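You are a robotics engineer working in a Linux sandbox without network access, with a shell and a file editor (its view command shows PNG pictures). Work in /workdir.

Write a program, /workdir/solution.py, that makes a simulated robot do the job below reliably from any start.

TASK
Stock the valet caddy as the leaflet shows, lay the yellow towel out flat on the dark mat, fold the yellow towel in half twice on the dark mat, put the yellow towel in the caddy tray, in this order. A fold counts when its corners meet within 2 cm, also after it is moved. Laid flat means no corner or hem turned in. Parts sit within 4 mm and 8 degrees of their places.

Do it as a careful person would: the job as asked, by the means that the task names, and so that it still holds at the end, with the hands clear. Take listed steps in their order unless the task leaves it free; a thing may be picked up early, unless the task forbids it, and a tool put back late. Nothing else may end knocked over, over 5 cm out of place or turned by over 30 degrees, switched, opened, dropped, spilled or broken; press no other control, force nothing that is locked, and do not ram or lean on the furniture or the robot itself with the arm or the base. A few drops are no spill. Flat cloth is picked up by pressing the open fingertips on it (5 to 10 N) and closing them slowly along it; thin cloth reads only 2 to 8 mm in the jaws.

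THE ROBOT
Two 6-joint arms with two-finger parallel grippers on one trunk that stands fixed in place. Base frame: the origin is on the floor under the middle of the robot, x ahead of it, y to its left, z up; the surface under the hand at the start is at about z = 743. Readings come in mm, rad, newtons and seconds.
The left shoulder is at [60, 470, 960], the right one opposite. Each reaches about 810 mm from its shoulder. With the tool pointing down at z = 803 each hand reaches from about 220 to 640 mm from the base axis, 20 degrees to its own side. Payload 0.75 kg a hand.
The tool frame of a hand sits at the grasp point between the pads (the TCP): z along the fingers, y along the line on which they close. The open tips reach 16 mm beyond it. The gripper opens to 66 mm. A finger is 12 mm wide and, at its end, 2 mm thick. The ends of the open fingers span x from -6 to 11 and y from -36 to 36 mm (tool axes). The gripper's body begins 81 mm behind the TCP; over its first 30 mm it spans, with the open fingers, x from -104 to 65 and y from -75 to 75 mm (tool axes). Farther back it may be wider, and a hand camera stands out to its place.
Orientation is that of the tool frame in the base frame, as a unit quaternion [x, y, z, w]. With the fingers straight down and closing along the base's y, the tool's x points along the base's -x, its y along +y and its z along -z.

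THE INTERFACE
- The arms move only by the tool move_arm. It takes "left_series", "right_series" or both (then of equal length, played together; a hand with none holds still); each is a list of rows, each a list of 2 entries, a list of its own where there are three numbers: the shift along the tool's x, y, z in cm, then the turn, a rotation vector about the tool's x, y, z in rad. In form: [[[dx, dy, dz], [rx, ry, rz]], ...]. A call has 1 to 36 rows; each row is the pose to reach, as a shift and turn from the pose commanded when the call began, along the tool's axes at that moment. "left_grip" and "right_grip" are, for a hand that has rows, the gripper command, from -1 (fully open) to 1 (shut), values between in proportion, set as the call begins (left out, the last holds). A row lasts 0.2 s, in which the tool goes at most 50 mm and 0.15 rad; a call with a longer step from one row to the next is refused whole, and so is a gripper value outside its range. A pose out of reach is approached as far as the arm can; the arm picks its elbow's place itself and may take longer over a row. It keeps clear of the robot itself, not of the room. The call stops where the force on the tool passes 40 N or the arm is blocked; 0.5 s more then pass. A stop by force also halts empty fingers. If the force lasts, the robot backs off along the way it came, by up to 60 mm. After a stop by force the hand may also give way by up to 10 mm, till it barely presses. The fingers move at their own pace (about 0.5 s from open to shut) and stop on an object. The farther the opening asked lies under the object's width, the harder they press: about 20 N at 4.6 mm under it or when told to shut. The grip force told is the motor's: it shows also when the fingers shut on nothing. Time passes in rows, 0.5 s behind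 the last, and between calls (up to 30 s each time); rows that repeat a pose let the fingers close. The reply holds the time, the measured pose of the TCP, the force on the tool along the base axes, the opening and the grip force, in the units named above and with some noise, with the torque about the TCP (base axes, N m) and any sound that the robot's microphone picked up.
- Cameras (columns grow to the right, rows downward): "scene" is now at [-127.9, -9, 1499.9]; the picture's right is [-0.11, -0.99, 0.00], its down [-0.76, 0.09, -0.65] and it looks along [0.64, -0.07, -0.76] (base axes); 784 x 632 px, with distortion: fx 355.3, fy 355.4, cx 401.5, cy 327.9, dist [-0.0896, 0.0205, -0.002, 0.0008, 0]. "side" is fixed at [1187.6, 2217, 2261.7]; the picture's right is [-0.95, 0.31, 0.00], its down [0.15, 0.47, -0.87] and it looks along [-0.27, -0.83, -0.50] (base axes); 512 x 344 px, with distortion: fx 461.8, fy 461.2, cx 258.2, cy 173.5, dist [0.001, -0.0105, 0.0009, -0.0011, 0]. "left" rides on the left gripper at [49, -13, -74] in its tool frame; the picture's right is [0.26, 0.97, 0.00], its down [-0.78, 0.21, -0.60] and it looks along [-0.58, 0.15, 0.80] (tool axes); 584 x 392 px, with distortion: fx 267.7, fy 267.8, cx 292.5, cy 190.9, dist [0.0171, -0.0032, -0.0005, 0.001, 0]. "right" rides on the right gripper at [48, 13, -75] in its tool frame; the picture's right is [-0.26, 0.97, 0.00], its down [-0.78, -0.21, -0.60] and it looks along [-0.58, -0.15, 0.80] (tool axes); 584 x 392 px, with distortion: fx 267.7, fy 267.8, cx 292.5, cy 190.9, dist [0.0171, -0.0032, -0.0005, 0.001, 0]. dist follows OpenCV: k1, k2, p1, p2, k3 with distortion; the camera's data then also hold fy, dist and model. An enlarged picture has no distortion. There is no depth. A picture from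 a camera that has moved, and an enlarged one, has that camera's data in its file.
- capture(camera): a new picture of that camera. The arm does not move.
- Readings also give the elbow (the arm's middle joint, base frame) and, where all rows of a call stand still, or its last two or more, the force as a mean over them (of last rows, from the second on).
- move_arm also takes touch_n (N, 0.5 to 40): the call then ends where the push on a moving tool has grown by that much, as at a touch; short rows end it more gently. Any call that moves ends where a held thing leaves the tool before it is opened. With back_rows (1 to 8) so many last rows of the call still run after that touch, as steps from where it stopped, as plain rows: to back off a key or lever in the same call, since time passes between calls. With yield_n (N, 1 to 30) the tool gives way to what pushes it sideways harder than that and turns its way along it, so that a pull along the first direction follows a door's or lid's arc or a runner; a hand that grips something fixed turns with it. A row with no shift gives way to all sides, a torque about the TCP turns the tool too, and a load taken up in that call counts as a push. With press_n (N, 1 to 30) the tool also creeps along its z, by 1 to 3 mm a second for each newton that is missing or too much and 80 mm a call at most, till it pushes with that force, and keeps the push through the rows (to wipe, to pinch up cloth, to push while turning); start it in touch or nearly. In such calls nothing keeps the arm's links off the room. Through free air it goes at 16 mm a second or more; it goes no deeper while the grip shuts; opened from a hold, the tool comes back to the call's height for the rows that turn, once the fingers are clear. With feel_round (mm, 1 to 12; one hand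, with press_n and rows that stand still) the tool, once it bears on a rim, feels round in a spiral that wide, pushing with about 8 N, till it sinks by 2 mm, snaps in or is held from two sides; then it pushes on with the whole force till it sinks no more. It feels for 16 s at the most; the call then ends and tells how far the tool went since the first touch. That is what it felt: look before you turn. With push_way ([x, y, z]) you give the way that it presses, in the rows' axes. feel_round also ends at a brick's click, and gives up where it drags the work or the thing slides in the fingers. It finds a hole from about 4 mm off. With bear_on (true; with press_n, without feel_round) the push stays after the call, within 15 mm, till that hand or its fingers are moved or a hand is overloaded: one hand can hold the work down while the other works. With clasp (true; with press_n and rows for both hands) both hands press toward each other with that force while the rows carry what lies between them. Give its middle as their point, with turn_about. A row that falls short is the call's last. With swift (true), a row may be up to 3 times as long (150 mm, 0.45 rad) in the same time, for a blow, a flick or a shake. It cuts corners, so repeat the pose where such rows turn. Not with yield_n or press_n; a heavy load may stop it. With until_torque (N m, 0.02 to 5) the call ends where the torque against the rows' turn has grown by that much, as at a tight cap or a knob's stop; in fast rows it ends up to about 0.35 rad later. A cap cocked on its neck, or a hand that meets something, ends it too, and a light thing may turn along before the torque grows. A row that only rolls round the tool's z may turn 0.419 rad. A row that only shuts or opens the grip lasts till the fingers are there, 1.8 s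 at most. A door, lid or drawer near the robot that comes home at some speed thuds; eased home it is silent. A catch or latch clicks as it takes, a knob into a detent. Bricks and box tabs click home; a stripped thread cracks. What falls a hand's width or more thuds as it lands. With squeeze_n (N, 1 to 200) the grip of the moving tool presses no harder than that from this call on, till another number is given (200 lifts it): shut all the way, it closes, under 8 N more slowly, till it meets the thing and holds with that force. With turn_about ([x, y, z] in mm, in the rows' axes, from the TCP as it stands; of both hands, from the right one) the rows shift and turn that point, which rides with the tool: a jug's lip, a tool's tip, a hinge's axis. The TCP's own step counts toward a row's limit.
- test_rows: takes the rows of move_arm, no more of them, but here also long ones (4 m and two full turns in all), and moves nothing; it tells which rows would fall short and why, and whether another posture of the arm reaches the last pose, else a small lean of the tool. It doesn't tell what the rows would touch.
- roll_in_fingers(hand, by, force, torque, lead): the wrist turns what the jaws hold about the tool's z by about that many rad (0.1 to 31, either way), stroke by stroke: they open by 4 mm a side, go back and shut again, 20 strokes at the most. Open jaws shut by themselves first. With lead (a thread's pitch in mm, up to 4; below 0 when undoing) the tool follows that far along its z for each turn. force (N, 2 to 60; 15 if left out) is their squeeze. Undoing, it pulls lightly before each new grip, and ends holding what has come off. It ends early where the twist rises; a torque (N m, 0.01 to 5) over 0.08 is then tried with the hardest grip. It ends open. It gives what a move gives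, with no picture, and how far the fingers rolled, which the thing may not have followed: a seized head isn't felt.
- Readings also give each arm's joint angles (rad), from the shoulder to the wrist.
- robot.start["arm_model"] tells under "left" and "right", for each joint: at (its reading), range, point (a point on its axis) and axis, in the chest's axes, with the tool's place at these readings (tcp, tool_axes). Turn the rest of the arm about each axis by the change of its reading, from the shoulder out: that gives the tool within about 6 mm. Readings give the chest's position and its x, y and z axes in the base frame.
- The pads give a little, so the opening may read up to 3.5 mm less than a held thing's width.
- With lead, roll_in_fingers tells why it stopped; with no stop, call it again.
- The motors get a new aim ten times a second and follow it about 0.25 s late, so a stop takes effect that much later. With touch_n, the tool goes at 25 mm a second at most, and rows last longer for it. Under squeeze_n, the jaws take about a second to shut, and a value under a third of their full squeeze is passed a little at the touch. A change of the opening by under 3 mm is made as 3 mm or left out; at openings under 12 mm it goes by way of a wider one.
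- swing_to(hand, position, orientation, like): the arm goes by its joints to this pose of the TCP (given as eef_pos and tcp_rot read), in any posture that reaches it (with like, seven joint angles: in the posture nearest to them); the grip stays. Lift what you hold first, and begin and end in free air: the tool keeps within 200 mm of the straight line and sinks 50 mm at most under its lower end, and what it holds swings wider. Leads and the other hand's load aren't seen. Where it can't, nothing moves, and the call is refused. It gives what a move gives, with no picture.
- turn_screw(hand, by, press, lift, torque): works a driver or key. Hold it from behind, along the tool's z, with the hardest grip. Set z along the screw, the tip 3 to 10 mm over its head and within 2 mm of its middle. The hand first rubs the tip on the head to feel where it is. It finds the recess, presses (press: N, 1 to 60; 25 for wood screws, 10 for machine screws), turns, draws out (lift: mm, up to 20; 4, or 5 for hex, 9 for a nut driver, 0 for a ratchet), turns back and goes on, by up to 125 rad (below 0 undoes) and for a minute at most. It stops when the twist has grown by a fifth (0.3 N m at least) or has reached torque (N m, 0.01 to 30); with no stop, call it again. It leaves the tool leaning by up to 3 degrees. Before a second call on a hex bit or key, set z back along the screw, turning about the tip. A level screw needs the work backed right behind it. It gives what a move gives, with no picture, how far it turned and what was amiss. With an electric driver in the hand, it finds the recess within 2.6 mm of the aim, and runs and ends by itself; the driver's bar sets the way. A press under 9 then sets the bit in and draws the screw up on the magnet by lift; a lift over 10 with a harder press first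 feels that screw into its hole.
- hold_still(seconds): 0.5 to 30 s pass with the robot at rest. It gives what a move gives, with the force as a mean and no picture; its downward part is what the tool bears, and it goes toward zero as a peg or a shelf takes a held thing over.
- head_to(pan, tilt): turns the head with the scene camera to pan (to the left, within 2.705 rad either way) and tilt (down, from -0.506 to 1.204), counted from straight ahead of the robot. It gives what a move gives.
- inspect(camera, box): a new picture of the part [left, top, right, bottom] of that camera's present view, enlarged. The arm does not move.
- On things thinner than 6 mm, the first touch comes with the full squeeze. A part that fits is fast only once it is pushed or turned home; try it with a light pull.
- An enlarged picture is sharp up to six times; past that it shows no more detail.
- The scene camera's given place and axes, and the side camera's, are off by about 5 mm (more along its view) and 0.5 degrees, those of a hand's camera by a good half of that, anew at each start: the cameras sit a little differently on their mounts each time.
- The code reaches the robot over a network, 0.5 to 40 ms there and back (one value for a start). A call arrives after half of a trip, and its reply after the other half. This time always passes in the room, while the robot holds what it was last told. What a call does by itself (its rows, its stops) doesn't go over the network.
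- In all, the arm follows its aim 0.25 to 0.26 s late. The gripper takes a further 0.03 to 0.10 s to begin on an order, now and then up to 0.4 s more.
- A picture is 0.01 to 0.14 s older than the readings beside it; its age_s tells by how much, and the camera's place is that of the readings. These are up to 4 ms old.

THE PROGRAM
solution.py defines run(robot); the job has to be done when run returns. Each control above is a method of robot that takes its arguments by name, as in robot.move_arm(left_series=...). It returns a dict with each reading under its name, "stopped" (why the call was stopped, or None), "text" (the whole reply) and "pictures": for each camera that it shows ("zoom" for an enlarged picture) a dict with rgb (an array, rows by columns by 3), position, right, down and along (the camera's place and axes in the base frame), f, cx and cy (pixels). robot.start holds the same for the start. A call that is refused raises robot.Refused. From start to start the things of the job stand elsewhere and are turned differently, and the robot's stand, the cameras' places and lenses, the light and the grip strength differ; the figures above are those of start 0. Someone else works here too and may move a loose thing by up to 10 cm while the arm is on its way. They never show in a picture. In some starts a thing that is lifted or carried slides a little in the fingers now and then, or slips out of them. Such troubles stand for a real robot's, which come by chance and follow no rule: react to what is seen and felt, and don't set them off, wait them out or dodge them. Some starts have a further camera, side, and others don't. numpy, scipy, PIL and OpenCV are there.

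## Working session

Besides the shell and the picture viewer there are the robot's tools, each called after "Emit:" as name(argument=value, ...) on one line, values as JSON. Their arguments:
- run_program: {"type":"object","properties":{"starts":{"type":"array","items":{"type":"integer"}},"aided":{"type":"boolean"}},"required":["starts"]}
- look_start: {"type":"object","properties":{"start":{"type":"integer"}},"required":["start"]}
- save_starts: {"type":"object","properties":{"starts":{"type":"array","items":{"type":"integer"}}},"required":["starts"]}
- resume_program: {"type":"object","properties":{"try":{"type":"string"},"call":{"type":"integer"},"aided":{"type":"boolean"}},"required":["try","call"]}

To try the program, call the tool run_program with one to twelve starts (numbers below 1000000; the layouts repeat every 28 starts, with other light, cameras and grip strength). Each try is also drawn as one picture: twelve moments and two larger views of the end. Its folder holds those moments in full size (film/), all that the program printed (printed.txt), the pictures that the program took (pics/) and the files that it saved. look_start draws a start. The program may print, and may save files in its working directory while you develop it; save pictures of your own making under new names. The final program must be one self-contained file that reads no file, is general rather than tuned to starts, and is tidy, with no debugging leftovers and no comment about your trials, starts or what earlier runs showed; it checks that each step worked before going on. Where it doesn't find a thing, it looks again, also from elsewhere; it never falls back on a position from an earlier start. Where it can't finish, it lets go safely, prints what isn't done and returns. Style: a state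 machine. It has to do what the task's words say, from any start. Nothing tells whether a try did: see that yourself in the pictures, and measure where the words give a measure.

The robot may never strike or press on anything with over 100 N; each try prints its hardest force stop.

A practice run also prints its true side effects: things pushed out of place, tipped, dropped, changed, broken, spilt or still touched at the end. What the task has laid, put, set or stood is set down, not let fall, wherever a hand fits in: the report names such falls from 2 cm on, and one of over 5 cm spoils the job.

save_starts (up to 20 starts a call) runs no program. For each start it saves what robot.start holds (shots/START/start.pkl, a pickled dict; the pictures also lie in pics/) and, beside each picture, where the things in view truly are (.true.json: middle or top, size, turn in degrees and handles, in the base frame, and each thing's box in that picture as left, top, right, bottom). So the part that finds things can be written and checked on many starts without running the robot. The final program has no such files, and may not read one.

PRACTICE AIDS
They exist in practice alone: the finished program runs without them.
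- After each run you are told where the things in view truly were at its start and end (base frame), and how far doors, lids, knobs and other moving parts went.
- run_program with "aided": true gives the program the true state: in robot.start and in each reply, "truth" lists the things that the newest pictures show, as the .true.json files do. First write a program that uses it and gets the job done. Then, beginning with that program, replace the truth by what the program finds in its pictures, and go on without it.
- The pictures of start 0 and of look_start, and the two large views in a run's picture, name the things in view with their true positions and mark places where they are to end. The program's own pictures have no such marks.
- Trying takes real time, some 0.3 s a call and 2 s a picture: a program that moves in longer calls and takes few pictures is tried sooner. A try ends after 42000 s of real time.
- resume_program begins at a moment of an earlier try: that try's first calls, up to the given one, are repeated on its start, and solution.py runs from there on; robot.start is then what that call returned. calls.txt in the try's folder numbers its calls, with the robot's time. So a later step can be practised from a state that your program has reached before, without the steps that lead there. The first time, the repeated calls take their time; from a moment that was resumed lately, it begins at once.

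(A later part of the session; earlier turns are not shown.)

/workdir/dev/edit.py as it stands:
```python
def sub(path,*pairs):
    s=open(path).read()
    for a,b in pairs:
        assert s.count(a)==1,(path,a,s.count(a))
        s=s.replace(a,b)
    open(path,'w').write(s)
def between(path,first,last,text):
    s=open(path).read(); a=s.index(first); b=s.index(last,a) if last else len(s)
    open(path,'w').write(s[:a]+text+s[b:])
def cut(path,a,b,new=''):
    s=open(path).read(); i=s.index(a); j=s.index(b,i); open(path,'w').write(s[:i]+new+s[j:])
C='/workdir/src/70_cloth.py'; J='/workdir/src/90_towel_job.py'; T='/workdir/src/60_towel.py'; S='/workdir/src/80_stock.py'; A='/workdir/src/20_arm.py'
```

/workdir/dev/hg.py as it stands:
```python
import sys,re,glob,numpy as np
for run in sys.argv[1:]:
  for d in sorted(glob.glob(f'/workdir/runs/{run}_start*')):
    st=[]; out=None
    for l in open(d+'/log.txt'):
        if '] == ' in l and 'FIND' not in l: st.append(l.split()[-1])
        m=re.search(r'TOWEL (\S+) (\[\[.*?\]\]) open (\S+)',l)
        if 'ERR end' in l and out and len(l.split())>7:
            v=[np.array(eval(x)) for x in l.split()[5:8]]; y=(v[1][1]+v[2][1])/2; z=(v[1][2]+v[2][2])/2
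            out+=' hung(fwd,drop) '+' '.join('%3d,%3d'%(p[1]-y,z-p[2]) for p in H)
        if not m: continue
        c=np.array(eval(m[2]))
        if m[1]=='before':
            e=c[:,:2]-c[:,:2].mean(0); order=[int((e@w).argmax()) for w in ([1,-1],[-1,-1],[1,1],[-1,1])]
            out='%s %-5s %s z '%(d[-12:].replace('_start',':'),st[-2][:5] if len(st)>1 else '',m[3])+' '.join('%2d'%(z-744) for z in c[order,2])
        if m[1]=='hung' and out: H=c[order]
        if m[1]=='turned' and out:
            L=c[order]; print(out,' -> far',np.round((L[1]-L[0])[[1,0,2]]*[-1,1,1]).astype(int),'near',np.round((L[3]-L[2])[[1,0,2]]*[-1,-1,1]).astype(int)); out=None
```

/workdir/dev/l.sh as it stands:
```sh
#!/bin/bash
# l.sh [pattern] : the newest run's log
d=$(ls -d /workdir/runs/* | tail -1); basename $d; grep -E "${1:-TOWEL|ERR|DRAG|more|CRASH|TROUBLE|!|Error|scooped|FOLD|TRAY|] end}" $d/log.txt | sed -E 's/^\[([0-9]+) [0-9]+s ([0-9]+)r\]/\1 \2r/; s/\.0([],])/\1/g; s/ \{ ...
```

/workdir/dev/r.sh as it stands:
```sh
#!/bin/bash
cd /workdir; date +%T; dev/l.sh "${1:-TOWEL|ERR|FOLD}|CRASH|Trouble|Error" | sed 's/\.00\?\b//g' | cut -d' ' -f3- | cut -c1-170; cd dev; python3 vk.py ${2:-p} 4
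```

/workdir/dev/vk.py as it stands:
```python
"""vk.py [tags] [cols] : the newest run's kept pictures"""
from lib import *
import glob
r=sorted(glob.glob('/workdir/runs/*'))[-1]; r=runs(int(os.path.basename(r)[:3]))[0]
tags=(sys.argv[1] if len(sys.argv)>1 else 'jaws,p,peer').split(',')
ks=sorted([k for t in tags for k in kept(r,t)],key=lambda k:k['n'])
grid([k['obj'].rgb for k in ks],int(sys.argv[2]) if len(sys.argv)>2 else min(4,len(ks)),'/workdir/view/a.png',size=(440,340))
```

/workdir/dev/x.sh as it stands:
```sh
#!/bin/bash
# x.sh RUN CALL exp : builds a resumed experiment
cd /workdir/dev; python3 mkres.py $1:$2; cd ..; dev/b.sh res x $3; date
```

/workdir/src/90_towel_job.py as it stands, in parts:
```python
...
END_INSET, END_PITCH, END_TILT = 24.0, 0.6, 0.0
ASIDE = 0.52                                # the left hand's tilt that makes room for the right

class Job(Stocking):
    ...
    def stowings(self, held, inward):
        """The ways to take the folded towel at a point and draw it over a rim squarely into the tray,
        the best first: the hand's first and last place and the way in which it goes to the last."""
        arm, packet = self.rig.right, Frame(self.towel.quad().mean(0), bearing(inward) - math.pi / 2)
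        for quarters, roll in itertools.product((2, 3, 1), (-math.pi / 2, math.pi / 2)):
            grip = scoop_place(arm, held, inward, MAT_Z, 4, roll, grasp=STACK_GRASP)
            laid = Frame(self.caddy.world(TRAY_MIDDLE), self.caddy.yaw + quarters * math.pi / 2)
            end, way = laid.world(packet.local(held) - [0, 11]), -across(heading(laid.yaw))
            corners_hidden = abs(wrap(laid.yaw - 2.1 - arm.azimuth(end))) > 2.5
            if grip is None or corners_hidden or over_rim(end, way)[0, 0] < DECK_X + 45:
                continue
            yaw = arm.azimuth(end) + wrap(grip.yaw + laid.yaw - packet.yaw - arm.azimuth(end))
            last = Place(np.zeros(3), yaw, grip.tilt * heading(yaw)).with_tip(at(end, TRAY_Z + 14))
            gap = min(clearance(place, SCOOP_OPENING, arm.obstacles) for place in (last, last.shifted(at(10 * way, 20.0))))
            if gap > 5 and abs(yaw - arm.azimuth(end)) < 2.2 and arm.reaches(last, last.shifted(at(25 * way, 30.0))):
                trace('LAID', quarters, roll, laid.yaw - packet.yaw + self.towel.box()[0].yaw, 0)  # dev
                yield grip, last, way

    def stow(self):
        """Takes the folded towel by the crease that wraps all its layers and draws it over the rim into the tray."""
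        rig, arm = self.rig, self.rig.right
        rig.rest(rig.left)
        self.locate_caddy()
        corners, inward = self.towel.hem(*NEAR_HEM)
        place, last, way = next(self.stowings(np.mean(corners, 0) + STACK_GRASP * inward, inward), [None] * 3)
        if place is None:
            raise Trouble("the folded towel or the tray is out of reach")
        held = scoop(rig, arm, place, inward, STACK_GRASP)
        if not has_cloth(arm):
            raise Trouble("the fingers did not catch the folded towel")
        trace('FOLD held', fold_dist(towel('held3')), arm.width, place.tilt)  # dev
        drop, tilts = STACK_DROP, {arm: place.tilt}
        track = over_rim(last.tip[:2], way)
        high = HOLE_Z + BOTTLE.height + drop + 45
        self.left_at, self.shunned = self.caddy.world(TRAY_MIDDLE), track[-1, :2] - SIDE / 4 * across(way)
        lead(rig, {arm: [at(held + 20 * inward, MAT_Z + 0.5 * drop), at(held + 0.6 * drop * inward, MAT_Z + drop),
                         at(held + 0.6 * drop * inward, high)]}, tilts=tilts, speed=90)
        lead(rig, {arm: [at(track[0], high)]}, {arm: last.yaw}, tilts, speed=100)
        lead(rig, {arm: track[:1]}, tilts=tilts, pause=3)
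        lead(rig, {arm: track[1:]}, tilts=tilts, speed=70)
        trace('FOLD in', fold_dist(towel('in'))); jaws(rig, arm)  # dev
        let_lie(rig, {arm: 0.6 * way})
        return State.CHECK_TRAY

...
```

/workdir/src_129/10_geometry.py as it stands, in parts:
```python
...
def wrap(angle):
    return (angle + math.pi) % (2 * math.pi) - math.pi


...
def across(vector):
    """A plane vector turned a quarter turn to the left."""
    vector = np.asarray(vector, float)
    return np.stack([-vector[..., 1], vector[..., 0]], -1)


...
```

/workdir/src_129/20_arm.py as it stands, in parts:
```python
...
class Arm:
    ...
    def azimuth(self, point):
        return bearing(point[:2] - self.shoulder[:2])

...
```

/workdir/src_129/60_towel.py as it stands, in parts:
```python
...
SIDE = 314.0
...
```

```bash
cd /workdir; cat src/20_arm.py
```

```text
# ---------------------------------------------------------------- the arms

class Arm:
    """One arm's kinematics, with its calibrated joint offsets and its joints' friction."""

    JOINTS = [0, 1, 3, 4, 5, 6]
    LAG_RISING = np.array([3.0, 10.0, 8.0, 3.0, 2.0, 4.0]) / 1000
    LAG_FALLING = np.array([-3.0, -25.0, -6.0, -3.0, -9.0, -4.0]) / 1000
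    LOWEST = np.array([-2.0, -1.2, 0.55, -1.5, 0.2, -2.9])
    HIGHEST = np.array([2.0, 1.05, 2.7, 1.5, 2.1, 2.9])

    def __init__(self, name, start):
        model, chest = start["arm_model"][name], np.array(start["chest position"])
        self.name = name
        self.side = 1.0 if name == "left" else -1.0
        self.home = np.array(model["at"])[self.JOINTS]
        self.home_axes = unit(np.array(model["axis"])[self.JOINTS])
        self.home_points = np.array(model["point"])[self.JOINTS] + chest
        self.home_tcp = np.array(model["tcp"]) + chest
        self.home_tool = Rotation.from_matrix(np.array(model["tool_axes"]).T).as_matrix()
        self.shoulder = self.home_points[1]
        self.offsets = np.zeros(6)      # true joint angles less the readings
        self.mount = np.zeros(6)        # the camera's shift and turn on its mount
        self.lag = np.zeros(6)          # commanded joint angles less the readings
        self.gains = np.ones(3)         # the camera's white balance
        self.load = None                # the part that the fingers hold
        self.obstacles = []             # the parts that stand by while it handles the towel
        self.read(start)
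        self.eye_point = self.eye(View(start["pictures"][name]))[0]

    def read(self, reply):
        rough = np.array(reply[self.name + "_joint angles"])[self.JOINTS]
        self.told_point = np.array(reply[self.name + "_eef_pos"])
        self.told_axes = Rotation.from_quat(reply[self.name + "_tcp_rot"]).as_matrix()
        self.joints = self.refine(self.told_point, self.told_axes, rough)[0]
        self.width = reply[self.name + "_width"]
        self.force = np.array(reply[self.name + "_contact_force"])

    def forward(self, joints):
        """The TCP, the tool's axes and the Jacobian at these joint angles."""
        turn, shift = np.eye(3), np.zeros(3)
        axes, points = [], []
        for axis, point, angle in zip(self.home_axes, self.home_points, joints - self.home):
            axes.append(turn @ axis)
            points.append(turn @ point + shift)
            turn = turn @ turned(axis * angle)
            shift = points[-1] - turn @ point
        tcp = turn @ self.home_tcp + shift
        jacobian = np.hstack([np.cross(axes, tcp - np.array(points)), axes]).T
        return tcp, turn @ self.home_tool, jacobian

    def refine(self, point, axes, joints):
        for _ in range(20):
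            tcp, tool, jacobian = self.forward(joints)
            error = np.r_[point - tcp, turn_of(axes @ tool.T)]
            if length(error[:3]) < 0.05 and length(error[3:]) < 2e-4:
                return joints, True
            step = np.linalg.lstsq(jacobian, error, rcond=None)[0]
            joints = joints + step * min(1.0, 0.5 / np.abs(step).max())
        return joints, False

    def azimuth(self, point):
        return bearing(point[:2] - self.shoulder[:2])

    def solve(self, place, slack=0.0):
        """The joint readings that truly put the tool at a place; None if it is out of reach."""
        axes = place.axes
        wrist = place.point - length(self.home_tcp - self.home_points[4]) * axes[:, 2]
        if length(wrist - self.shoulder) > length(np.diff(self.home_points[[1, 2, 4]], axis=0)).sum():
            return None
        azimuth = self.azimuth(wrist)
        seed = np.array([-self.side * azimuth, 0.3, 1.3, 0.0, 1.2, self.side * (place.yaw - azimuth)])
        joints, found = self.refine(place.point, axes, seed)
        joints = joints - self.offsets
        within = np.all(joints > self.LOWEST - slack) and np.all(joints < self.HIGHEST + slack)
        return joints if found and within else None

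    def reaches(self, *places):
        return all(self.solve(place) is not None for place in places)

    @property
    def place(self):
        """Where the tool truly is."""
        tcp, axes, _ = self.forward(self.joints + self.offsets)
        lean = unit(axes[:2, 2]) * math.acos(np.clip(-axes[2, 2], -1, 1))
        upright = turned([-lean[1], lean[0], 0.0]) @ axes
        near = self.side * (self.joints[5] + self.joints[3] - self.joints[0])
        return Place(tcp, near + wrap(bearing(-upright[:, 0]) - near), lean)

    def lag_after(self, lag, step):
        """The friction's lag once the joints have been asked to turn by a step."""
        share = np.clip(np.abs(step) / 0.003, 0, 1)
        falling = self.LAG_FALLING.copy()
        falling[1] *= length(self.told_point[:2] - self.shoulder[:2]) / 330
        return lag + share * (np.where(step > 0, self.LAG_RISING, falling) - lag)

    def camera(self, joints, eye, offsets, mount):
        """The true origin and axes of the hand camera; eye is its told place on the tool."""
        tcp, axes, _ = self.forward(joints + offsets)
        return tcp + axes @ (eye[0] + mount[:3]), axes @ turned(mount[3:]) @ eye[1]

    def eye(self, view):
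        return self.told_axes.T @ (view.origin - self.told_point), self.told_axes.T @ view.axes

    def finger_outlines(self):
        """For each finger, points in the tool's axes whose hull encloses it."""
        half = self.width / 2
        shape = np.array([[x, y, z] for z, xs, ys in FINGER_SECTIONS for x in xs for y in ys])
        return [(shape + [0, half, 0]) * [1, side, 1] for side in (1, -1)]

    def leaning(self, point, yaw=None, most=0.7, spare=12.0):
        """The most upright place, leaning away from the shoulder, that reaches a point."""
        way = unit(point[:2] - self.shoulder[:2])
        for angle in np.arange(0.0, most + 0.01, 0.05):
            place = Place(np.array(point, float), bearing(way) if yaw is None else yaw, way * angle)
            if self.reaches(place.shifted(at(way * spare, spare))):
                return place
        raise Trouble(f"the {self.name} hand does not reach {np.round(point)}")

    def aimed(self, target, distance, yaw, lean):
        """The place from which the camera sees a target just beyond the open fingertips."""
        axes = Place(target, yaw, lean).axes
        return Place(target - axes @ (self.eye_point + distance * SIGHT_LINE), yaw, lean)

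    def viewpoints(self, target, distance, lowest):
        """Places from which to look down on a target, the best first and each from another side."""
        azimuth, found = self.azimuth(target), []
        for roll in (0.0, 0.8, -0.8, 1.6, -1.6, 2.4, -2.4):
            for outward in np.arange(0.0, 0.9, 0.1):
                lean = outward * heading(azimuth) - 0.3 * heading(azimuth + roll)
                place = self.aimed(target, distance, azimuth + roll, lean)
                if place.point[2] > lowest and self.reaches(place, self.aimed(target, distance, azimuth + roll, 0.9 * lean)):
                    found.append((outward + 0.05 * abs(place.yaw - self.place.yaw), place))
                    break
        return [place for _, place in sorted(found, key=lambda pair: pair[0])]

    def within_reach(self, place):
        """A place in free air, leaning further out or in if that is needed to reach it."""
        way = unit(place.point[:2] - self.shoulder[:2])
        for angle in sorted(0.05 * np.arange(-10, 29), key=lambda angle: abs(angle - 0.01)):
            leant = replace(place, lean=place.lean + way * angle)
            if self.reaches(leant, leant.shifted(at(way * 8, 0.0))):
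                return leant
        raise Trouble(f"the {self.name} hand does not reach {np.round(place.point)}")


FELL_SHORT = "a hand fell short"
SIGHT_LINE = np.array([-0.32, 0.0, 0.947])      # in the tool's axes
# A finger's cross sections in the tool's axes: z, its extent in x, and in y beyond the pad.
FINGER_SECTIONS = [(17.0, (-5.0, 7.0), (0.0, 3.0)),
                   (-14.0, (-8.0, 15.0), (0.0, 14.0)),
                   (-36.0, (-11.0, 17.0), (0.0, 38.0)),
                   (-70.0, (-16.0, 15.0), (0.0, 36.0))]
# The gripper's body as boxes in the tool's axes: its rail, its motor, its stalk and the camera.
BODY = np.array([[[-25.0, -75.0, -111.0], [42.0, 75.0, -81.0]],
                 [[-28.0, -40.0, -170.0], [28.0, 40.0, -111.0]],
                 [[-104.0, -25.0, -150.0], [-28.0, 25.0, -95.0]],
                 [[35.0, -25.0, -90.0], [65.0, 25.0, -62.0]]])
BODY_POINTS = np.array([point for box in BODY for point in itertools.product(*np.linspace(*box, 6).T)])


def hands_apart(first, second):
    """The gap between the bodies of two hands at their places."""
    points = np.vstack([a.local(b.world(BODY_POINTS)) for a, b in ((first, second), (second, first))])[:, None]
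    return float(length(np.maximum(BODY[:, 0] - points, points - BODY[:, 1]).clip(0)).min())


class Rig:
    """The robot's controls in terms of true places."""

    def __init__(self, robot):
        self.robot, self.time = robot, robot.start["time"]
        self.left, self.right = self.arms = [Arm(name, robot.start) for name in ("left", "right")]

    def other(self, arm):
        return self.right if arm is self.left else self.left

    def _read(self, reply):
        self.time = reply["time"]
        for arm in self.arms:
            arm.read(reply)
        return reply

    def wait(self, seconds):
        self._read(self.robot.hold_still(seconds=seconds))

    @staticmethod
    def _steps(paths, speed):
        """The paths cut into rows, with the same number of rows for each arm."""
        steps = {arm: [] for arm in paths}
        starts = {arm: arm.place for arm in paths}
        for goals in zip(*paths.values()):
            goals = dict(zip(paths, goals))
            count = max(max(length(goal.point - starts[arm].point),
                            330 * length(turn_of(goal.axes @ starts[arm].axes.T)),
                            330 * abs(goal.yaw - starts[arm].yaw))
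                        for arm, goal in goals.items()) / (0.2 * speed)
            count = max(1, math.ceil(count))
            for arm, goal in goals.items():
                steps[arm] += [starts[arm].toward(goal, (i + 1) / count) for i in range(count)]
            starts = goals
        return steps

    def _keep_apart(self, ways):
        now = {arm: arm.place for arm in self.arms}
        least = min(5.0, hands_apart(*now.values()) - 2)
        for places in zip(*ways.values()):
            if hands_apart(*{**now, **dict(zip(ways, places))}.values()) < least:
                raise Trouble("the hands would meet")

    def move(self, paths, speed=200.0, opening=None, pause=0, **options):
        """Takes each arm through its places (mm a second); returns why it stopped, or None."""
        paths = {arm: path if isinstance(path, list) else [path] for arm, path in paths.items()}
        plans, ways = {}, self._steps(paths, speed)
        self._keep_apart(ways)
        for arm, steps in ways.items():
            plans[arm] = [arm.solve(step, slack=0.1) for step in steps + steps[-1:] * pause]
            if any(joints is None for joints in plans[arm]):
                raise Trouble(f"a way is out of the {arm.name} hand's reach")
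        first, count = 0, len(next(iter(plans.values())))
        while first < count:
            call = dict(options)
            lags = {}
            for arm, plan in plans.items():
                call[arm.name + "_series"], lags[arm] = self._rows(arm, plan[first:first + 36])
            stopped = self._call(call, plans, opening)
            for arm, lag in lags.items():
                arm.lag = lag * (0.0 if stopped else 1.0)
            brushed = re.search(r"row (\d+).*left the tool", stopped or "")
            if stopped and (not brushed or any(arm.load for arm in plans)):
                return stopped
            first += max(1, int(brushed[1]) - 1) if brushed else 36     # cloth that slides off is no hindrance
        short = any(length(arm.place.point - path[-1].point) > 25 for arm, path in paths.items())
        return FELL_SHORT if short else None

    @staticmethod
    def _rows(arm, plan):
        """Rows that lead the joints by their friction's lag, and the lag at their end."""
        origin, axes, _ = arm.forward(arm.joints + arm.lag)
        rows, lag, last = [], arm.lag, arm.joints
        shift, turn = np.zeros(3), np.eye(3)
        for joints in plan:
            lag, last = arm.lag_after(lag, joints - last), joints
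            tcp, tool, _ = arm.forward(joints + lag)
            step, swing = axes.T @ (tcp - origin) - shift, turn_of(turn.T @ axes.T @ tool)
            share = 1 / max(1.0, length(step) / 49, length(swing) / 0.147)
            shift, turn = shift + share * step, turn @ turned(share * swing)
            rows.append([(shift / 10).tolist(), turn_of(turn).tolist()])
        return rows, lag

    def _call(self, call, arms, opening):
        if opening is not None:
            for arm in arms:
                call[arm.name + "_grip"] = float(np.clip(1 - 2 * opening / FULL_OPENING, -1, 1))
        try:
            return self._read(self.robot.move_arm(**call))["stopped"]
        except self.robot.Refused as refusal:
            raise Trouble(f"a move was refused: {refusal}") from None

    def allows(self, arm, place):
        """Whether the robot lets a hand go straight to a place, which may be near its own deck."""
        origin, axes, _ = arm.forward(arm.joints + arm.lag)
        joints = arm.solve(place, slack=0.1)
        if joints is None:
            return False
        tcp, tool, _ = arm.forward(joints)
        row = [(axes.T @ (tcp - origin) / 10).tolist(), turn_of(axes.T @ tool).tolist()]
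        return "fall short" not in self.robot.test_rows(**{arm.name + "_series": [row]})["text"]

    def stay(self, arms, rows=1, opening=None, **options):
        """Rows that stand still, to work the fingers or to press."""
        call = {arm.name + "_series": [[[0, 0, 0], [0, 0, 0]]] * rows for arm in arms}
        return self._call({**call, **options}, arms, opening)

    def press(self, shifts, force, rows, opening=None, **options):
        """Presses hands down while each slides by its shift in all but the last two rows."""
        call, shares = {"press_n": force}, np.minimum(np.arange(1, rows + 1) / (rows - 2), 1.0)
        for arm, shift in shifts.items():
            step = at(shift, 0.0) @ arm.told_axes
            call[arm.name + "_series"] = [[(share * step / 10).tolist(), [0, 0, 0]] for share in shares]
        call["push_way"] = unit(sum(-UP @ arm.told_axes for arm in shifts)).tolist()
        return self._call({**call, **options}, list(shifts), opening)

    def go(self, paths, **options):
        """A move that has to reach its end."""
        stopped = self.move(paths, **options)
        if stopped == FELL_SHORT:       # as after pressing, which leaves the command deep under the hand
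            stopped = self.move({arm: path[-1] if isinstance(path, list) else path for arm, path in paths.items()}, **options)
        if stopped:
            raise Trouble(f"a move ended early: {stopped}")

    def settle(self, arm, goal, spot=np.zeros(3), within=1.0, tries=3):
        """Corrects sideways until a spot that rides with the tool stands where the goal has it."""
        for _ in range(tries):
            here = arm.place
            miss = (goal.world(spot) - here.world(spot))[:2]
            trace('  settle', miss, here.point[2] - goal.point[2], length(here.lean - goal.lean) * 1000)  # dev
            if length(miss) < within:
                return
            self.go({arm: here.shifted(at(0.8 * miss, -0.7))}, pause=3)

    def travel(self, arm, goal, height=TRAVEL_Z, **options):
        """Goes up, over and down to a place."""
        here = arm.place
        path = [goal]
        if goal.point[2] < height - 5:
            path.insert(0, arm.within_reach(goal.at_height(height)))
        if here.point[2] < height - 15:
            path.insert(0, arm.within_reach(here.at_height(height)))
        self.go({arm: path}, **options)

    def step_clear(self, arm):
        """Takes a hand a step away from the other, in the best way that is free."""
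        there = self.other(arm).place
        steps = [arm.place.shifted(at(90 * way, 25.0)) for way in heading(arm.side * np.linspace(0, math.pi, 7))]
        for step in sorted(steps, key=lambda step: -hands_apart(step, there)):
            with suppress(Trouble):
                if clearance(arm.within_reach(step), arm.width, arm.obstacles) > 5:
                    return self.go({arm: arm.within_reach(step)})

    def rest(self, arm):
        """Draws a hand back to its own side, out of the other's way."""
        goal = Place(at(arm.shoulder[:2] + [270.0, 0.0], TRAVEL_Z + 40), 0.0)
        if hands_apart(arm.place.at_height(self.other(arm).place.point[2]), self.other(arm).place) < 60:
            self.step_clear(arm)
        if length(arm.place.point - goal.point) > 60:
            self.travel(arm, goal)

    def _true_view(self, arm, picture):
        view = View(picture)
        view.rgb = cv2.transform(view.rgb, np.diag(arm.gains))
        view.joints, view.eye = arm.joints, arm.eye(view)
        view.origin, view.axes = arm.camera(arm.joints, view.eye, arm.offsets, arm.mount)
        return view.behind([arm.place.world(outline) for outline in arm.finger_outlines()])

    def look(self, arm):
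        return self._true_view(arm, self.robot.capture(camera=arm.name)["pictures"][arm.name])

    def enlarge(self, arm, view, points, margin=0.0):
        """An enlarged picture of the part of a present view that holds the points."""
        pixels = view.project(points).reshape(-1, 2)
        low = np.clip(pixels.min(0) - margin, 0, view.size - 12)
        high = np.clip(pixels.max(0) + margin, low + 10, view.size - 1)
        reply = self.robot.inspect(camera=arm.name, box=[int(v) for v in (*low, *high)])
        return self._true_view(arm, reply["pictures"]["zoom"])
```

```bash
cd /workdir; python3 - <<'E'
import sys; sys.path.insert(0,'dev')
from edit import *
sub(J,("laid.yaw - 2.1 - arm.azimuth(end)","laid.yaw - (0.52 if FLIP else 2.1) - arm.azimuth(end)"),
("wrap(grip.yaw + laid.yaw - packet.yaw - arm.azimuth(end))","wrap(grip.yaw + laid.yaw - packet.yaw + FLIP * math.pi - arm.azimuth(end))"),
("track[-1, :2] - SIDE / 4 * across(way)","track[-1, :2] + (2 * FLIP - 1) * SIDE / 4 * across(way)"),
("ASIDE = 0.52 ","FLIP = 1\nASIDE = 0.52 "))
E
dev/x.sh 116_start292 624 x9; python3 dev/uv.py 116
```

```text
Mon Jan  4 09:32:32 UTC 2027
292@459 turned (6,2,1)(3,-7,2) matched (5,4,1)(7,-8,1) 
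   rough (-17,6,0)(-8,2,3)(-18,-12,12)=24 smoothed (-17,4,0)(-8,8,3)(-14,-5,7)=17 fold2 (-23,3,0)(-5,11,1)(-11,-1,5)=23 
   held3 (-23,3,0)(-4,12,1)(-11,0,5)=23 tray (-30,-42,0)(-58,102,4)(-86,111,10)=163
```

Emit:
resume_program(try="116_start292", call=624, aided=true)

```text
start 292: the program ran to its end; ended at 1003 s after 40 calls; force stops 0; side effects: none; picture: runs/134_start292/film.png
truly, at the start (base frame, mm): valet caddy middle [402.0, -473.0, 760.0], turned -39.0 degrees; glass cleaner bottle middle [254.0, 250.0, 800.0], turned -56.0 degrees; wax bottle middle [371.0, 210.0, 800.0], turned -97.0 degrees; wheel cleaner bottle middle [263.0, 426.0, 800.0], turned 154.0 degrees; touch-up paint stick middle [235.0, 361.0, 782.0], turned 161.0 degrees; lacquer stick middle [261.0, 180.0, 782.0], turned 65.0 degrees; door seal stick middle [488.0, 434.0, 782.0], turned -55.0 degrees; lock oil stick middle [323.0, 308.0, 782.0], turned 12.0 degrees; yellow towel middle [526.0, 283.0, 758.0], its own corners [[506.0, 312.0, 742.0], [609.0, 226.0, 760.0], [596.0, 243.0, 778.0], [374.0, 334.0, 741.0]], 30% lying open; dark mat top [435.0, -60.0, 743.0], turned -90.0 degrees; caddy tray top [365.0, -519.0, 744.0], turned -39.0 degrees
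truly, at the end (base frame, mm): valet caddy middle [402.0, -473.0, 760.0], turned -39.0 degrees; glass cleaner bottle middle [428.0, -331.0, 808.0], turned -106.0 degrees; wax bottle middle [482.0, -374.0, 808.0], turned -178.0 degrees; wheel cleaner bottle middle [535.0, -415.0, 808.0], turned -157.0 degrees; touch-up paint stick middle [385.0, -372.0, 790.0], turned 136.0 degrees; lacquer stick middle [425.0, -403.0, 790.0], turned 57.0 degrees; door seal stick middle [465.0, -435.0, 790.0], turned -128.0 degrees; lock oil stick middle [505.0, -468.0, 790.0], turned -31.0 degrees; yellow towel middle [362.0, -513.0, 749.0], its own corners [[387.0, -607.0, 746.0], [354.0, -616.0, 753.0], [380.0, -625.0, 749.0], [372.0, -623.0, 747.0]], 27% lying open; dark mat top [435.0, -60.0, 743.0], turned -90.0 degrees; caddy tray top [365.0, -519.0, 744.0], turned -39.0 degrees; valet leaflet middle [771.0, -256.0, 873.0], turned -99.0 degrees
```

```bash
cd /workdir; dev/r.sh "==|ERR|TOWEL|LAID" p; python3 dev/uv.py 134
```

```text
10:02:35
134_start292
TOWEL before [[100,100,0],[100,-100,0],[-100,-100,0],[-100,100,0]]
TOWEL fold2 [[448,-181,749],[453,-169,744],[449,-192,744],[460,-187,745]] open 0.26 top 768
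LAID 2 -1.57 4.07 0
TOWEL held3 [[450,-181,749],[453,-169,744],[451,-192,744],[462,-187,745]] open 0.23 top 781
TOWEL in [[387,-607,746],[354,-616,752],[380,-625,749],[372,-622,747]] open 0.22 top 785
TOWEL tray [[387,-607,746],[354,-616,753],[380,-625,749],[372,-623,747]] open 0.27 top 768
292@633 fold2 (-23,3,0)(-5,11,1)(-11,-1,5)=23 
   held3 (-23,1,0)(-5,11,1)(-11,-1,5)=23 tray (26,8,4)(8,3,-2)(5,-19,-3)=34
```

View /workdir/view/a.png

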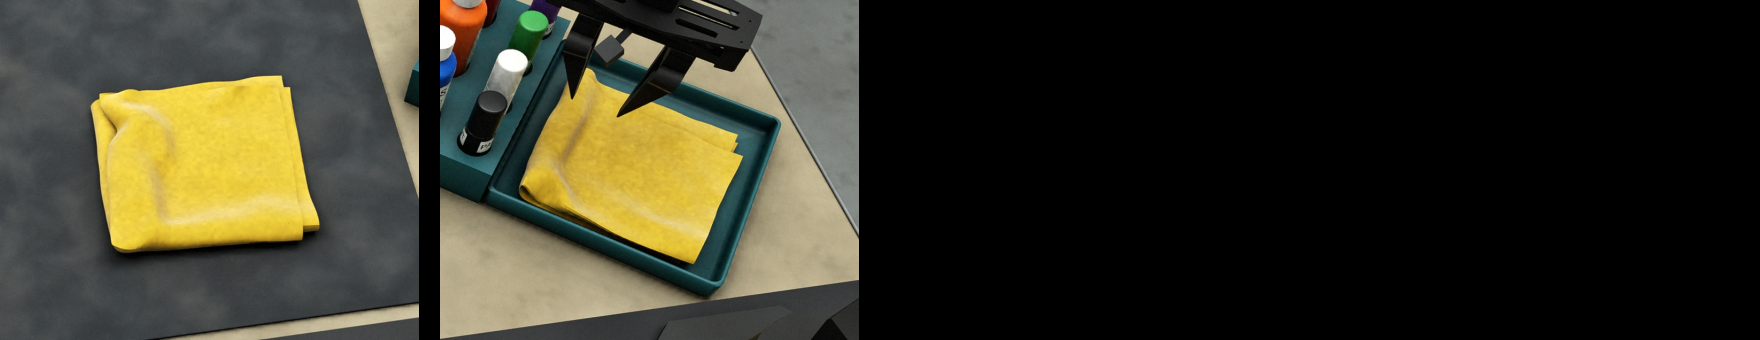

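```bash
cd /workdir; python3 dev/uv.py 129; python3 dev/uv.py 117 | head -60
```

```text
336@671 turned (11,-9,1)(43,-35,15) swept (12,-9,1)(21,-19,21) !corners lie too far apart
337@440 turned (5,1,1)(-2,3,6) swept (-1,1,1)(4,-1,5) 
   rough (0,1,-2)(3,-2,13)(-1,-18,17)=26 smoothed (-2,1,-1)(6,4,9)(4,-2,14)=16 fold2 (-2,0,-2)(4,3,9)(0,-2,13)=15 
   held3 (-3,-2,-2)(4,4,8)(2,-3,13)=15 tray (0,1,-2)(7,-3,9)(11,-18,12)=26 tidied (3,0,-2)(0,-3,10)(3,-18,14)=24 
337@941 turned (36,15,-5)(80,18,-16) !corners lie too far apart
339@930 turned (8,-10,4)(-23,-11,1) swept (10,-5,1)(-18,-12,3) !not catch the towel's end
342@460 turned (6,1,1)(-1,2,2) swept (-2,2,0)(2,-1,2) 
   rough (-7,-6,0)(-4,4,6)(-4,-22,14)=27 smoothed (-7,-11,0)(-2,10,1)(-2,-11,7)=21 fold2 (-7,-11,0)(-2,10,1)(-2,-11,7)=21 
   held3 (-6,-11,0)(-1,10,2)(-1,-10,8)=21 tray (-14,5,0)(-6,10,1)(-3,-10,8)=21 tidied (-12,4,0)(-13,7,5)(-5,-20,8)=27
345@539 turned (18,5,0)(6,-5,1) swept (12,11,7)(12,-12,0) <slack 8> matched (11,16,5)(12,-18,0) 
   rough (10,-5,-5)(13,-13,1)(8,-17,11)=22 smoothed (10,-9,-1)(13,-11,2)(11,-10,11)=17 fold2 (16,-13,0)(11,-11,5)(6,-12,15)=20 
   held3 (15,-15,0)(11,-11,5)(6,-11,14)=21 tray (-7,20,-3)(5,-11,2)(0,-9,11)=33 !corners lie too far apart 
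345@983 turned (64,-17,0)(0,13,0) swept (45,-18,0)(-1,13,4) <slack 22> matched (40,-5,0)(5,1,7)
346@601 turned (38,-13,0)(3,11,1) swept (37,-14,0)(-4,16,4) <slack 8> matched (37,-17,0)(-19,17,1) !corners lie too far apart
349@449 turned (8,2,1)(8,5,0) swept (-4,4,1)(9,3,1) !he first fold is not even
352@449 turned (21,7,1)(7,-3,2) swept (5,8,15)(7,-4,2) 
   rough (1,-4,-2)(3,-14,24)(-3,-27,19)=33 smoothed (-2,-4,-1)(1,3,10)(-5,-7,17)=18 fold2 (-2,-4,-1)(1,3,10)(-5,-6,17)=18 
   held3 (-3,-5,-1)(0,3,10)(-4,-6,17)=18 tray (-6,0,-1)(7,-4,10)(7,-14,17)=26 tidied (-7,-5,-1)(1,-5,10)(1,-20,17)=26
355@597 turned (6,1,0)(-22,-17,23) swept (-4,7,2)(-10,-22,19) 
   rough (0,-2,-2)(4,-7,-2)(2,-21,20)=29 smoothed (1,-12,0)(9,-3,0)(13,-16,16)=26 fold2 (2,-14,0)(0,-1,2)(0,-10,17)=19 
   held3 (2,-14,0)(0,0,2)(0,-9,17)=19 tray (-2,0,-1)(-5,2,2)(-3,-11,17)=21 tidied (-6,2,0)(-8,4,4)(-5,-11,19)=23
358@628 turned (1,-2,1)(21,10,12) swept (-14,3,-3)(20,-5,19) <slack 9> matched (-24,10,-3)(22,-15,18) 
   rough (21,-11,0)(19,-20,7)(1,-19,21)=30 smoothed (22,-16,0)(20,-22,5)(12,-14,16)=30 fold2 (22,-16,0)(20,-22,5)(12,-14,16)=30 
   held3 (22,-16,0)(19,-27,5)(12,-20,15)=33 tray (19,-7,-18)(14,-38,-14)(14,-35,-3)=43 tidied (13,1,-2)(12,-36,1)(14,-24,11)=37
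361@566 turned (20,13,0)(1,1,2) swept (7,16,0)(2,-6,0) 
   rough (-10,-12,0)(5,-2,20)(-2,-9,18)=26 smoothed (-13,-14,0)(6,4,12)(1,3,14)=28 fold2 (-13,-14,0)(12,8,11)(5,0,14)=35 
   held3 (-14,-14,0)(11,7,10)(7,-2,13)=34 tray (-5,4,0)(10,1,12)(9,-11,15)=25 tidied (4,-2,-1)(5,-3,10)(-3,-15,17)=22
```

```bash
cd /workdir/dev; cat vo.py | head -40; python3 sq.py 129 | cut -c1-400; python3 vo.py 6 300 OPEN_OUT 129 117
```

```text
"""vo.py cols size STATE RUN... : top views of the scans after a state (first time only unless ALL=1)"""
from vout import *
import glob,re
cols,sz=map(int,sys.argv[1:3]); st=sys.argv[3]; ims=[];lab=[]
for n in sys.argv[4:]:
  for r in sorted(glob.glob(f'/workdir/runs/{int(n):03d}_start*')):
    ks=None; last=None
    for l in open(r+'/log.txt'):
        if '] == ' in l and 'FIND_TOWEL' not in l: last=l.split('== ')[1].strip()
        if 'TROUBLE' in l: last=None
        if 'TOWEL scan' in l and last==st:
            c=int(l[1:].split()[0]); ks=ks or kept(r,'scan'); k=[k for k in ks if k['n']<=c][-1]
            T=dict(k['truth']); T['yellow towel']=dict(T['yellow towel'],own_corners=eval(re.search(r'\[\[.*?\]\]',l)[0]))
            im,o=draw(k['obj'],k['around'],T,440,marks=False); ims.append(im); lab.append(f"{r.split('/')[-1]} n{c} {l.split('open')[1].split()[0]}")
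            if not os.environ.get('ALL'): break
grid(ims,cols,'/workdir/view/a.png',size=(sz,sz),labels=lab)
336 D O 457:76 D O 544:83 S 582:98 SHIFT 599:92 S 637:100 T 670:99 F1 MATCH_ONCE !too far apart D !catch the towel D !it was laid D !by a corner D !by a corner 3336r
337 D O 439:100 F1 MATCH_ONCE F2 MATCH_AGAIN ST C DONE D D !hand fell short D !it was laid D O 860:94 S 900:94 T 940:98 F1 MATCH_ONCE !too far apart 4009r
339 ![198. 346. 740.] ![198. 346. 740.] ![198. 346. 740.] ![198. 346. 740.] D O 825:94 S 864:99 SHIFT 891:96 S 929:95 F1 MATCH_ONCE F2 !the towel's end D !catch the towel D !it was laid D O 1201:89 S 1238:95 T !the towel's hem 1259:96 S 1297:95 T !the towel's hem 1328:93 3848r
340 D O 464:82 S 501:80 S 541:97 SHIFT 558:91 S 600:96 T 638:83 S 672:84 D O 761:87 S 798:85 S 836:99 SHIFT 855:97 S 889:96 T !the towel's hem 918:94 S 956:97 SHIFT 975:96 3715r
342 D O 459:100 F1 MATCH_ONCE F2 MATCH_AGAIN ST C DONE D D !by a corner D O 790:85 S 824:84 S 862:89 S 900:93 T 938:91 S 976:92 3767r
345 D O 445:91 S 483:96 T !out of reach 500:96 S 538:96 F1 MATCH_ONCE F2 MATCH_AGAIN ST C !too far apart D D !by a corner D !by a corner D O 982:98 F1 MATCH_ONCE 4104r
346 D O 487:94 S 523:93 S 559:95 T 600:97 F1 MATCH_ONCE !too far apart D O 806:92 S 843:93 S 877:95 T !the towel's hem 901:96 S 941:93 T 983:96 S 1017:96 T !the towel's hem 1043:96 3811r
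349 D O 448:100 F1 MATCH_ONCE !is not even D !of the fingers D !catch the towel D !it was laid D O 675:80 D O 770:90 S 807:92 T !out of reach 822:92 S 860:94 T 895:98 S 933:96 T 967:98 3788r
352 D O 448:98 F1 MATCH_ONCE F2 MATCH_AGAIN ST C DONE D D !of the fingers D !catch the towel D !catch the towel D !catch the towel D O 819:95 S 857:91 T 894:86 S 932:87 S 970:95 T 1008:98 SHIFT 1026:96 3987r
355 D O 445:95 S 483:96 T 524:96 S 560:93 S 596:98 F1 MATCH_ONCE F2 MATCH_AGAIN ST C DONE D D !towel stands out 911:61 D !towel stands out 3569r
358 D O 451:88 S 489:94 T 529:84 S 566:88 S 604:98 SHIFT 627:97 F1 MATCH_ONCE F2 MATCH_AGAIN ST C DONE D D O 964:80 3787r
361 D O 471:95 S 505:93 T !the towel's hem 531:95 S 565:97 F1 MATCH_ONCE F2 MATCH_AGAIN ST C DONE D D !by a corner D O 930:69 3509r
```

View /workdir/view/a.png

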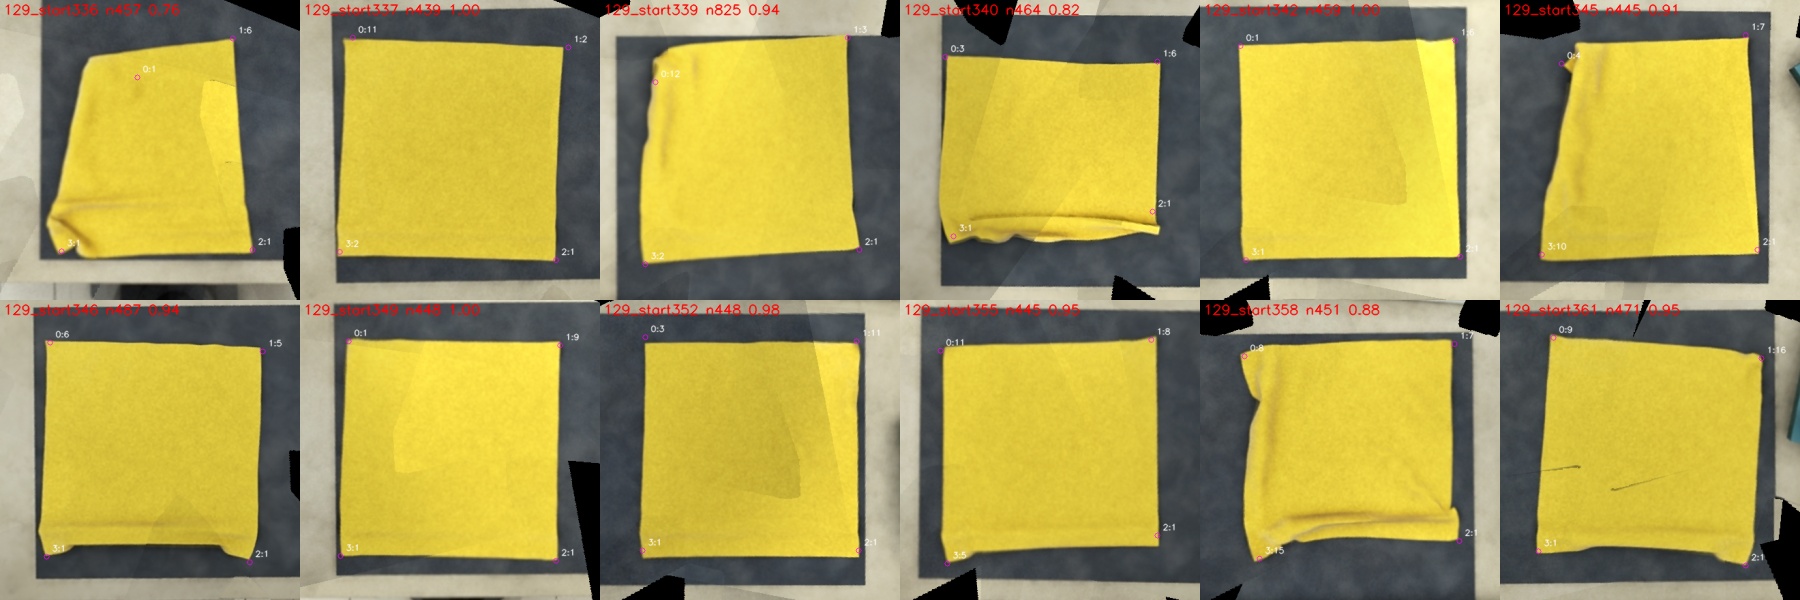

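```bash
cd /workdir; for s in 337 342 352 355 361; do echo $s; awk '/== CHECK_TRAY/,/== DONE/' runs/129_start$s/log.txt | grep -E "SWEEP" | cut -d' ' -f5- | cut -c1-170; done; awk '/== MATCH_ONCE/,/TROUBLE/' runs/129_start349/log.txt | grep -E "SWEEP|measures|TOWEL" | cut -d' ' -f4- | cut -c1-170; python3 dev/hg.py 129
```

```text
337
[0.0,0.0] reach [40.1,38.2] edge [0.0,0.0] L1(42,37,z2) L2(40,37,z5) L3(36,43,z17) L4(22,48,z17)
[-6.2,-6.6] reach [45.7,39.0] edge [-0.6,-5.7] L1(48,44,z2) L2(45,43,z5) L3(37,43,z19) L4(23,47,z19)
[6.0,-16.9] reach [41.1,46.5] edge [7.0,-8.6] L1(36,54,z2) L2(45,44,z3) L3(39,43,z18) L4(25,47,z17)
end [-4.2,-11.5] [-4.6,-12.6] L1(46,49,z2) L2(46,44,z5) L3(41,42,z17) L4(26,46,z18)
342
[0.0,0.0] reach [37.2,42.8] edge [0.0,0.0] L1(31,25,z2) L2(28,40,z2) L3(38,33,z8) L4(17,37,z8)
[-9.8,-9.2] reach [39.9,51.5] edge [-7.0,-0.6] L1(40,34,z2) L2(37,46,z2) L3(40,30,z8) L4(20,35,z8)
[-18.3,6.8] reach [48.5,40.7] edge [-7.0,4.7] L1(49,18,z2) L2(42,36,z2) L3(44,22,z11) L4(18,35,z11)
end [-12.6,-3.8] [-11.0,-2.5] L1(43,29,z2) L2(39,41,z2) L3(42,25,z13) L4(18,35,z10)
352
[0.0,0.0] reach [40.1,39.2] edge [0.0,0.0] L1(41,17,z2) L2(42,23,z3) L3(38,29,z17) L4(24,29,z24)
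[-8.9,-6.8] reach [48.3,43.0] edge [-0.71,-3.05] L1(50,24,z2) L2(51,30,z3) L3(45,32,z15) L4(27,29,z21)
[5.9,-6.3] reach [39.9,41.5] edge [5.7,-3.9] L1(35,24,z2) L2(41,31,z3) L3(34,31,z17) L4(22,29,z24)
end [-6.9,-7.8] [-4.5,-7.9] L1(48,25,z2) L2(54,30,z4) L3(47,30,z16) L4(26,29,z22)
355
[0.0,0.0] reach [42.8,42.6] edge [0.0,0.0] L1(49,33,z2) L2(49,35,z3) L3(52,30,z5) L4(39,32,z17)
[-6.6,-6.1] reach [48.6,48.5] edge [-0.84,-0.23] L1(56,39,z2) L2(56,40,z3) L3(57,28,z8) L4(39,32,z17)
[5.4,2.6] reach [40.1,40.7] edge [2.77,0.64] L1(44,30,z2) L2(45,32,z3) L3(51,25,z3) L4(36,29,z20)
[-1.8,5.4] reach [45.5,38.3] edge [0.93,1.1] L1(51,27,z2) L2(50,30,z3) L3(55,25,z5) L4(38,27,z21)
[-3.0,8.6] reach [45.6,38.0] edge [-0.23,3.94] L1(52,25,z2) L2(50,29,z2) L3(55,24,z5) L4(38,27,z21)
end [-2.14,0.12] [-2.2,0.39] L1(51,33,z2) L2(49,38,z2) L3(54,31,z7) L4(36,30,z20)
361
[0.0,0.0] reach [40.1,39.2] edge [0.0,0.0] L1(45,24,z2) L2(41,30,z3) L3(42,39,z12) L4(27,34,z17)
[-7.9,-13.0] reach [47.5,43.2] edge [-0.5,-9.0] L1(52,36,z2) L2(45,38,z3) L3(42,43,z12) L4(27,35,z17)
[4.6,-16.6] reach [38.5,43.5] edge [2.9,-12.3] L1(40,41,z2) L2(43,38,z2) L3(42,44,z11) L4(27,34,z17)
end [-3.8,-19.9] [-2.8,-16.3] L1(48,43,z2) L2(50,39,z3) L3(44,42,z12) L4(29,33,z17)
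TOWEL turned [[288.0,-145.0,744.0],[589.0,-169.0,744.0],[590.0,-177.0,745.0],[282.0,-153.0,744.0]] open 0.46 top 772.00 {}
measures [443.1,-102.2] 0.01 [-36.7,6.0,1.1,-8.5] rag 28.87 area 0.49
SWEEP [0.0] reach [15.7] edge [0.0] L3(9,z5) L4(0,z1)
SWEEP [-7.7] reach [17.8] edge [-5.7] L3(12,z4) L4(8,z1)
SWEEP [-15.3] reach [25.6] edge [-5.4] L3(13,z3) L4(15,z2)
SWEEP end [-6.6] [-5.7] L3(6,z4) L4(7,z1)
TOWEL swept [[288.0,-145.0,744.0],[589.0,-169.0,744.0],[590.0,-177.0,745.0],[280.0,-151.0,745.0]] open 0.46 top 774.00 {}
SWEEP [0.0] reach [38.6] edge [0.0] L1(33,z1) L2(40,z2)
SWEEP [-4.78] reach [37.5] edge [-5.9] L1(37,z1) L2(38,z2)
SWEEP [-12.4] reach [42.7] edge [-8.2] L1(45,z1) L2(37,z2)
SWEEP end [-8.7] [-7.1] L1(41,z1) L2(34,z2)
TOWEL swept [[288.0,-145.0,744.0],[589.0,-169.0,744.0],[593.0,-165.0,745.0],[284.0,-154.0,745.0]] open 0.46 top 772.00 {}
measures [443.6,-97.4] 0.02 [-34.1,8.4,-3.1,-10.9] rag 25.68 area 0.49
129:336 TURN_ 0.99 z  0  0  0  0 hung(fwd,drop)  11,149  -6,152 -59,133 -67,131  -> far [ 10 -10   1] near [ 46 -31  15]
129:337 OPEN_ 1.00 z  1  0 10  1 hung(fwd,drop)  -4,142 -31,139 -17,147 -47,136  -> far [5 1 1] near [-2  3  6]
129:337 TURN_ 0.98 z  0  2  1  0 hung(fwd,drop)   2,120 -13,148  -4,138 -22,162  -> far [38  8 -5] near [ 75  34 -16]
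129:339 SPREA 0.95 z 15  0 13  0 hung(fwd,drop)  31,126  -4,142  -8,152 -23,126  -> far [  8 -10   4] near [-22 -12   1]
129:342 OPEN_ 1.00 z  5  0  0  0 hung(fwd,drop)  -5,148 -17,147 -11,148 -19,136  -> far [6 1 1] near [-1  2  2]
129:345 SPREA 0.96 z 15  0 14  0 hung(fwd,drop)  34,133   0,136  -2,124 -48,122  -> far [17  8  0] near [ 5 -6  1]
129:345 OPEN_ 0.98 z 12  0 11  0 hung(fwd,drop)  13,129  -1,163   3,134 -19,136  -> far [66 -3  0] near [ 3 13  0]
129:346 TURN_ 0.97 z 11  0  9  0 hung(fwd,drop)   3,109 -18,142  -7,144 -39,140  -> far [ 38 -12   0] near [ 3 11  1]
129:349 OPEN_ 1.00 z  8  0  0  0 hung(fwd,drop)  13,141  -7,139  -7,141  -3,135  -> far [8 1 1] near [8 6 0]
129:352 OPEN_ 0.98 z 10  0  2  0 hung(fwd,drop)  -1,135 -19,136 -44,133 -57,121  -> far [19 11  1] near [ 6 -4  2]
129:355 SPREA 0.98 z 12  0  9 16 hung(fwd,drop)  17,128   3,140 -13,150 -34,122  -> far [6 1 0] near [-21 -18  23]
129:358 SHIFT 0.97 z  1  0 13  6 hung(fwd,drop)  -5,147  -9,140  10,141 -11,141  -> far [ 1 -2  1] near [21 11 12]
129:361 SPREA 0.97 z  8  0  9  0 hung(fwd,drop)   4,141  -5,152  -6,137 -20,127  -> far [19 14  0] near [1 1 2]
```

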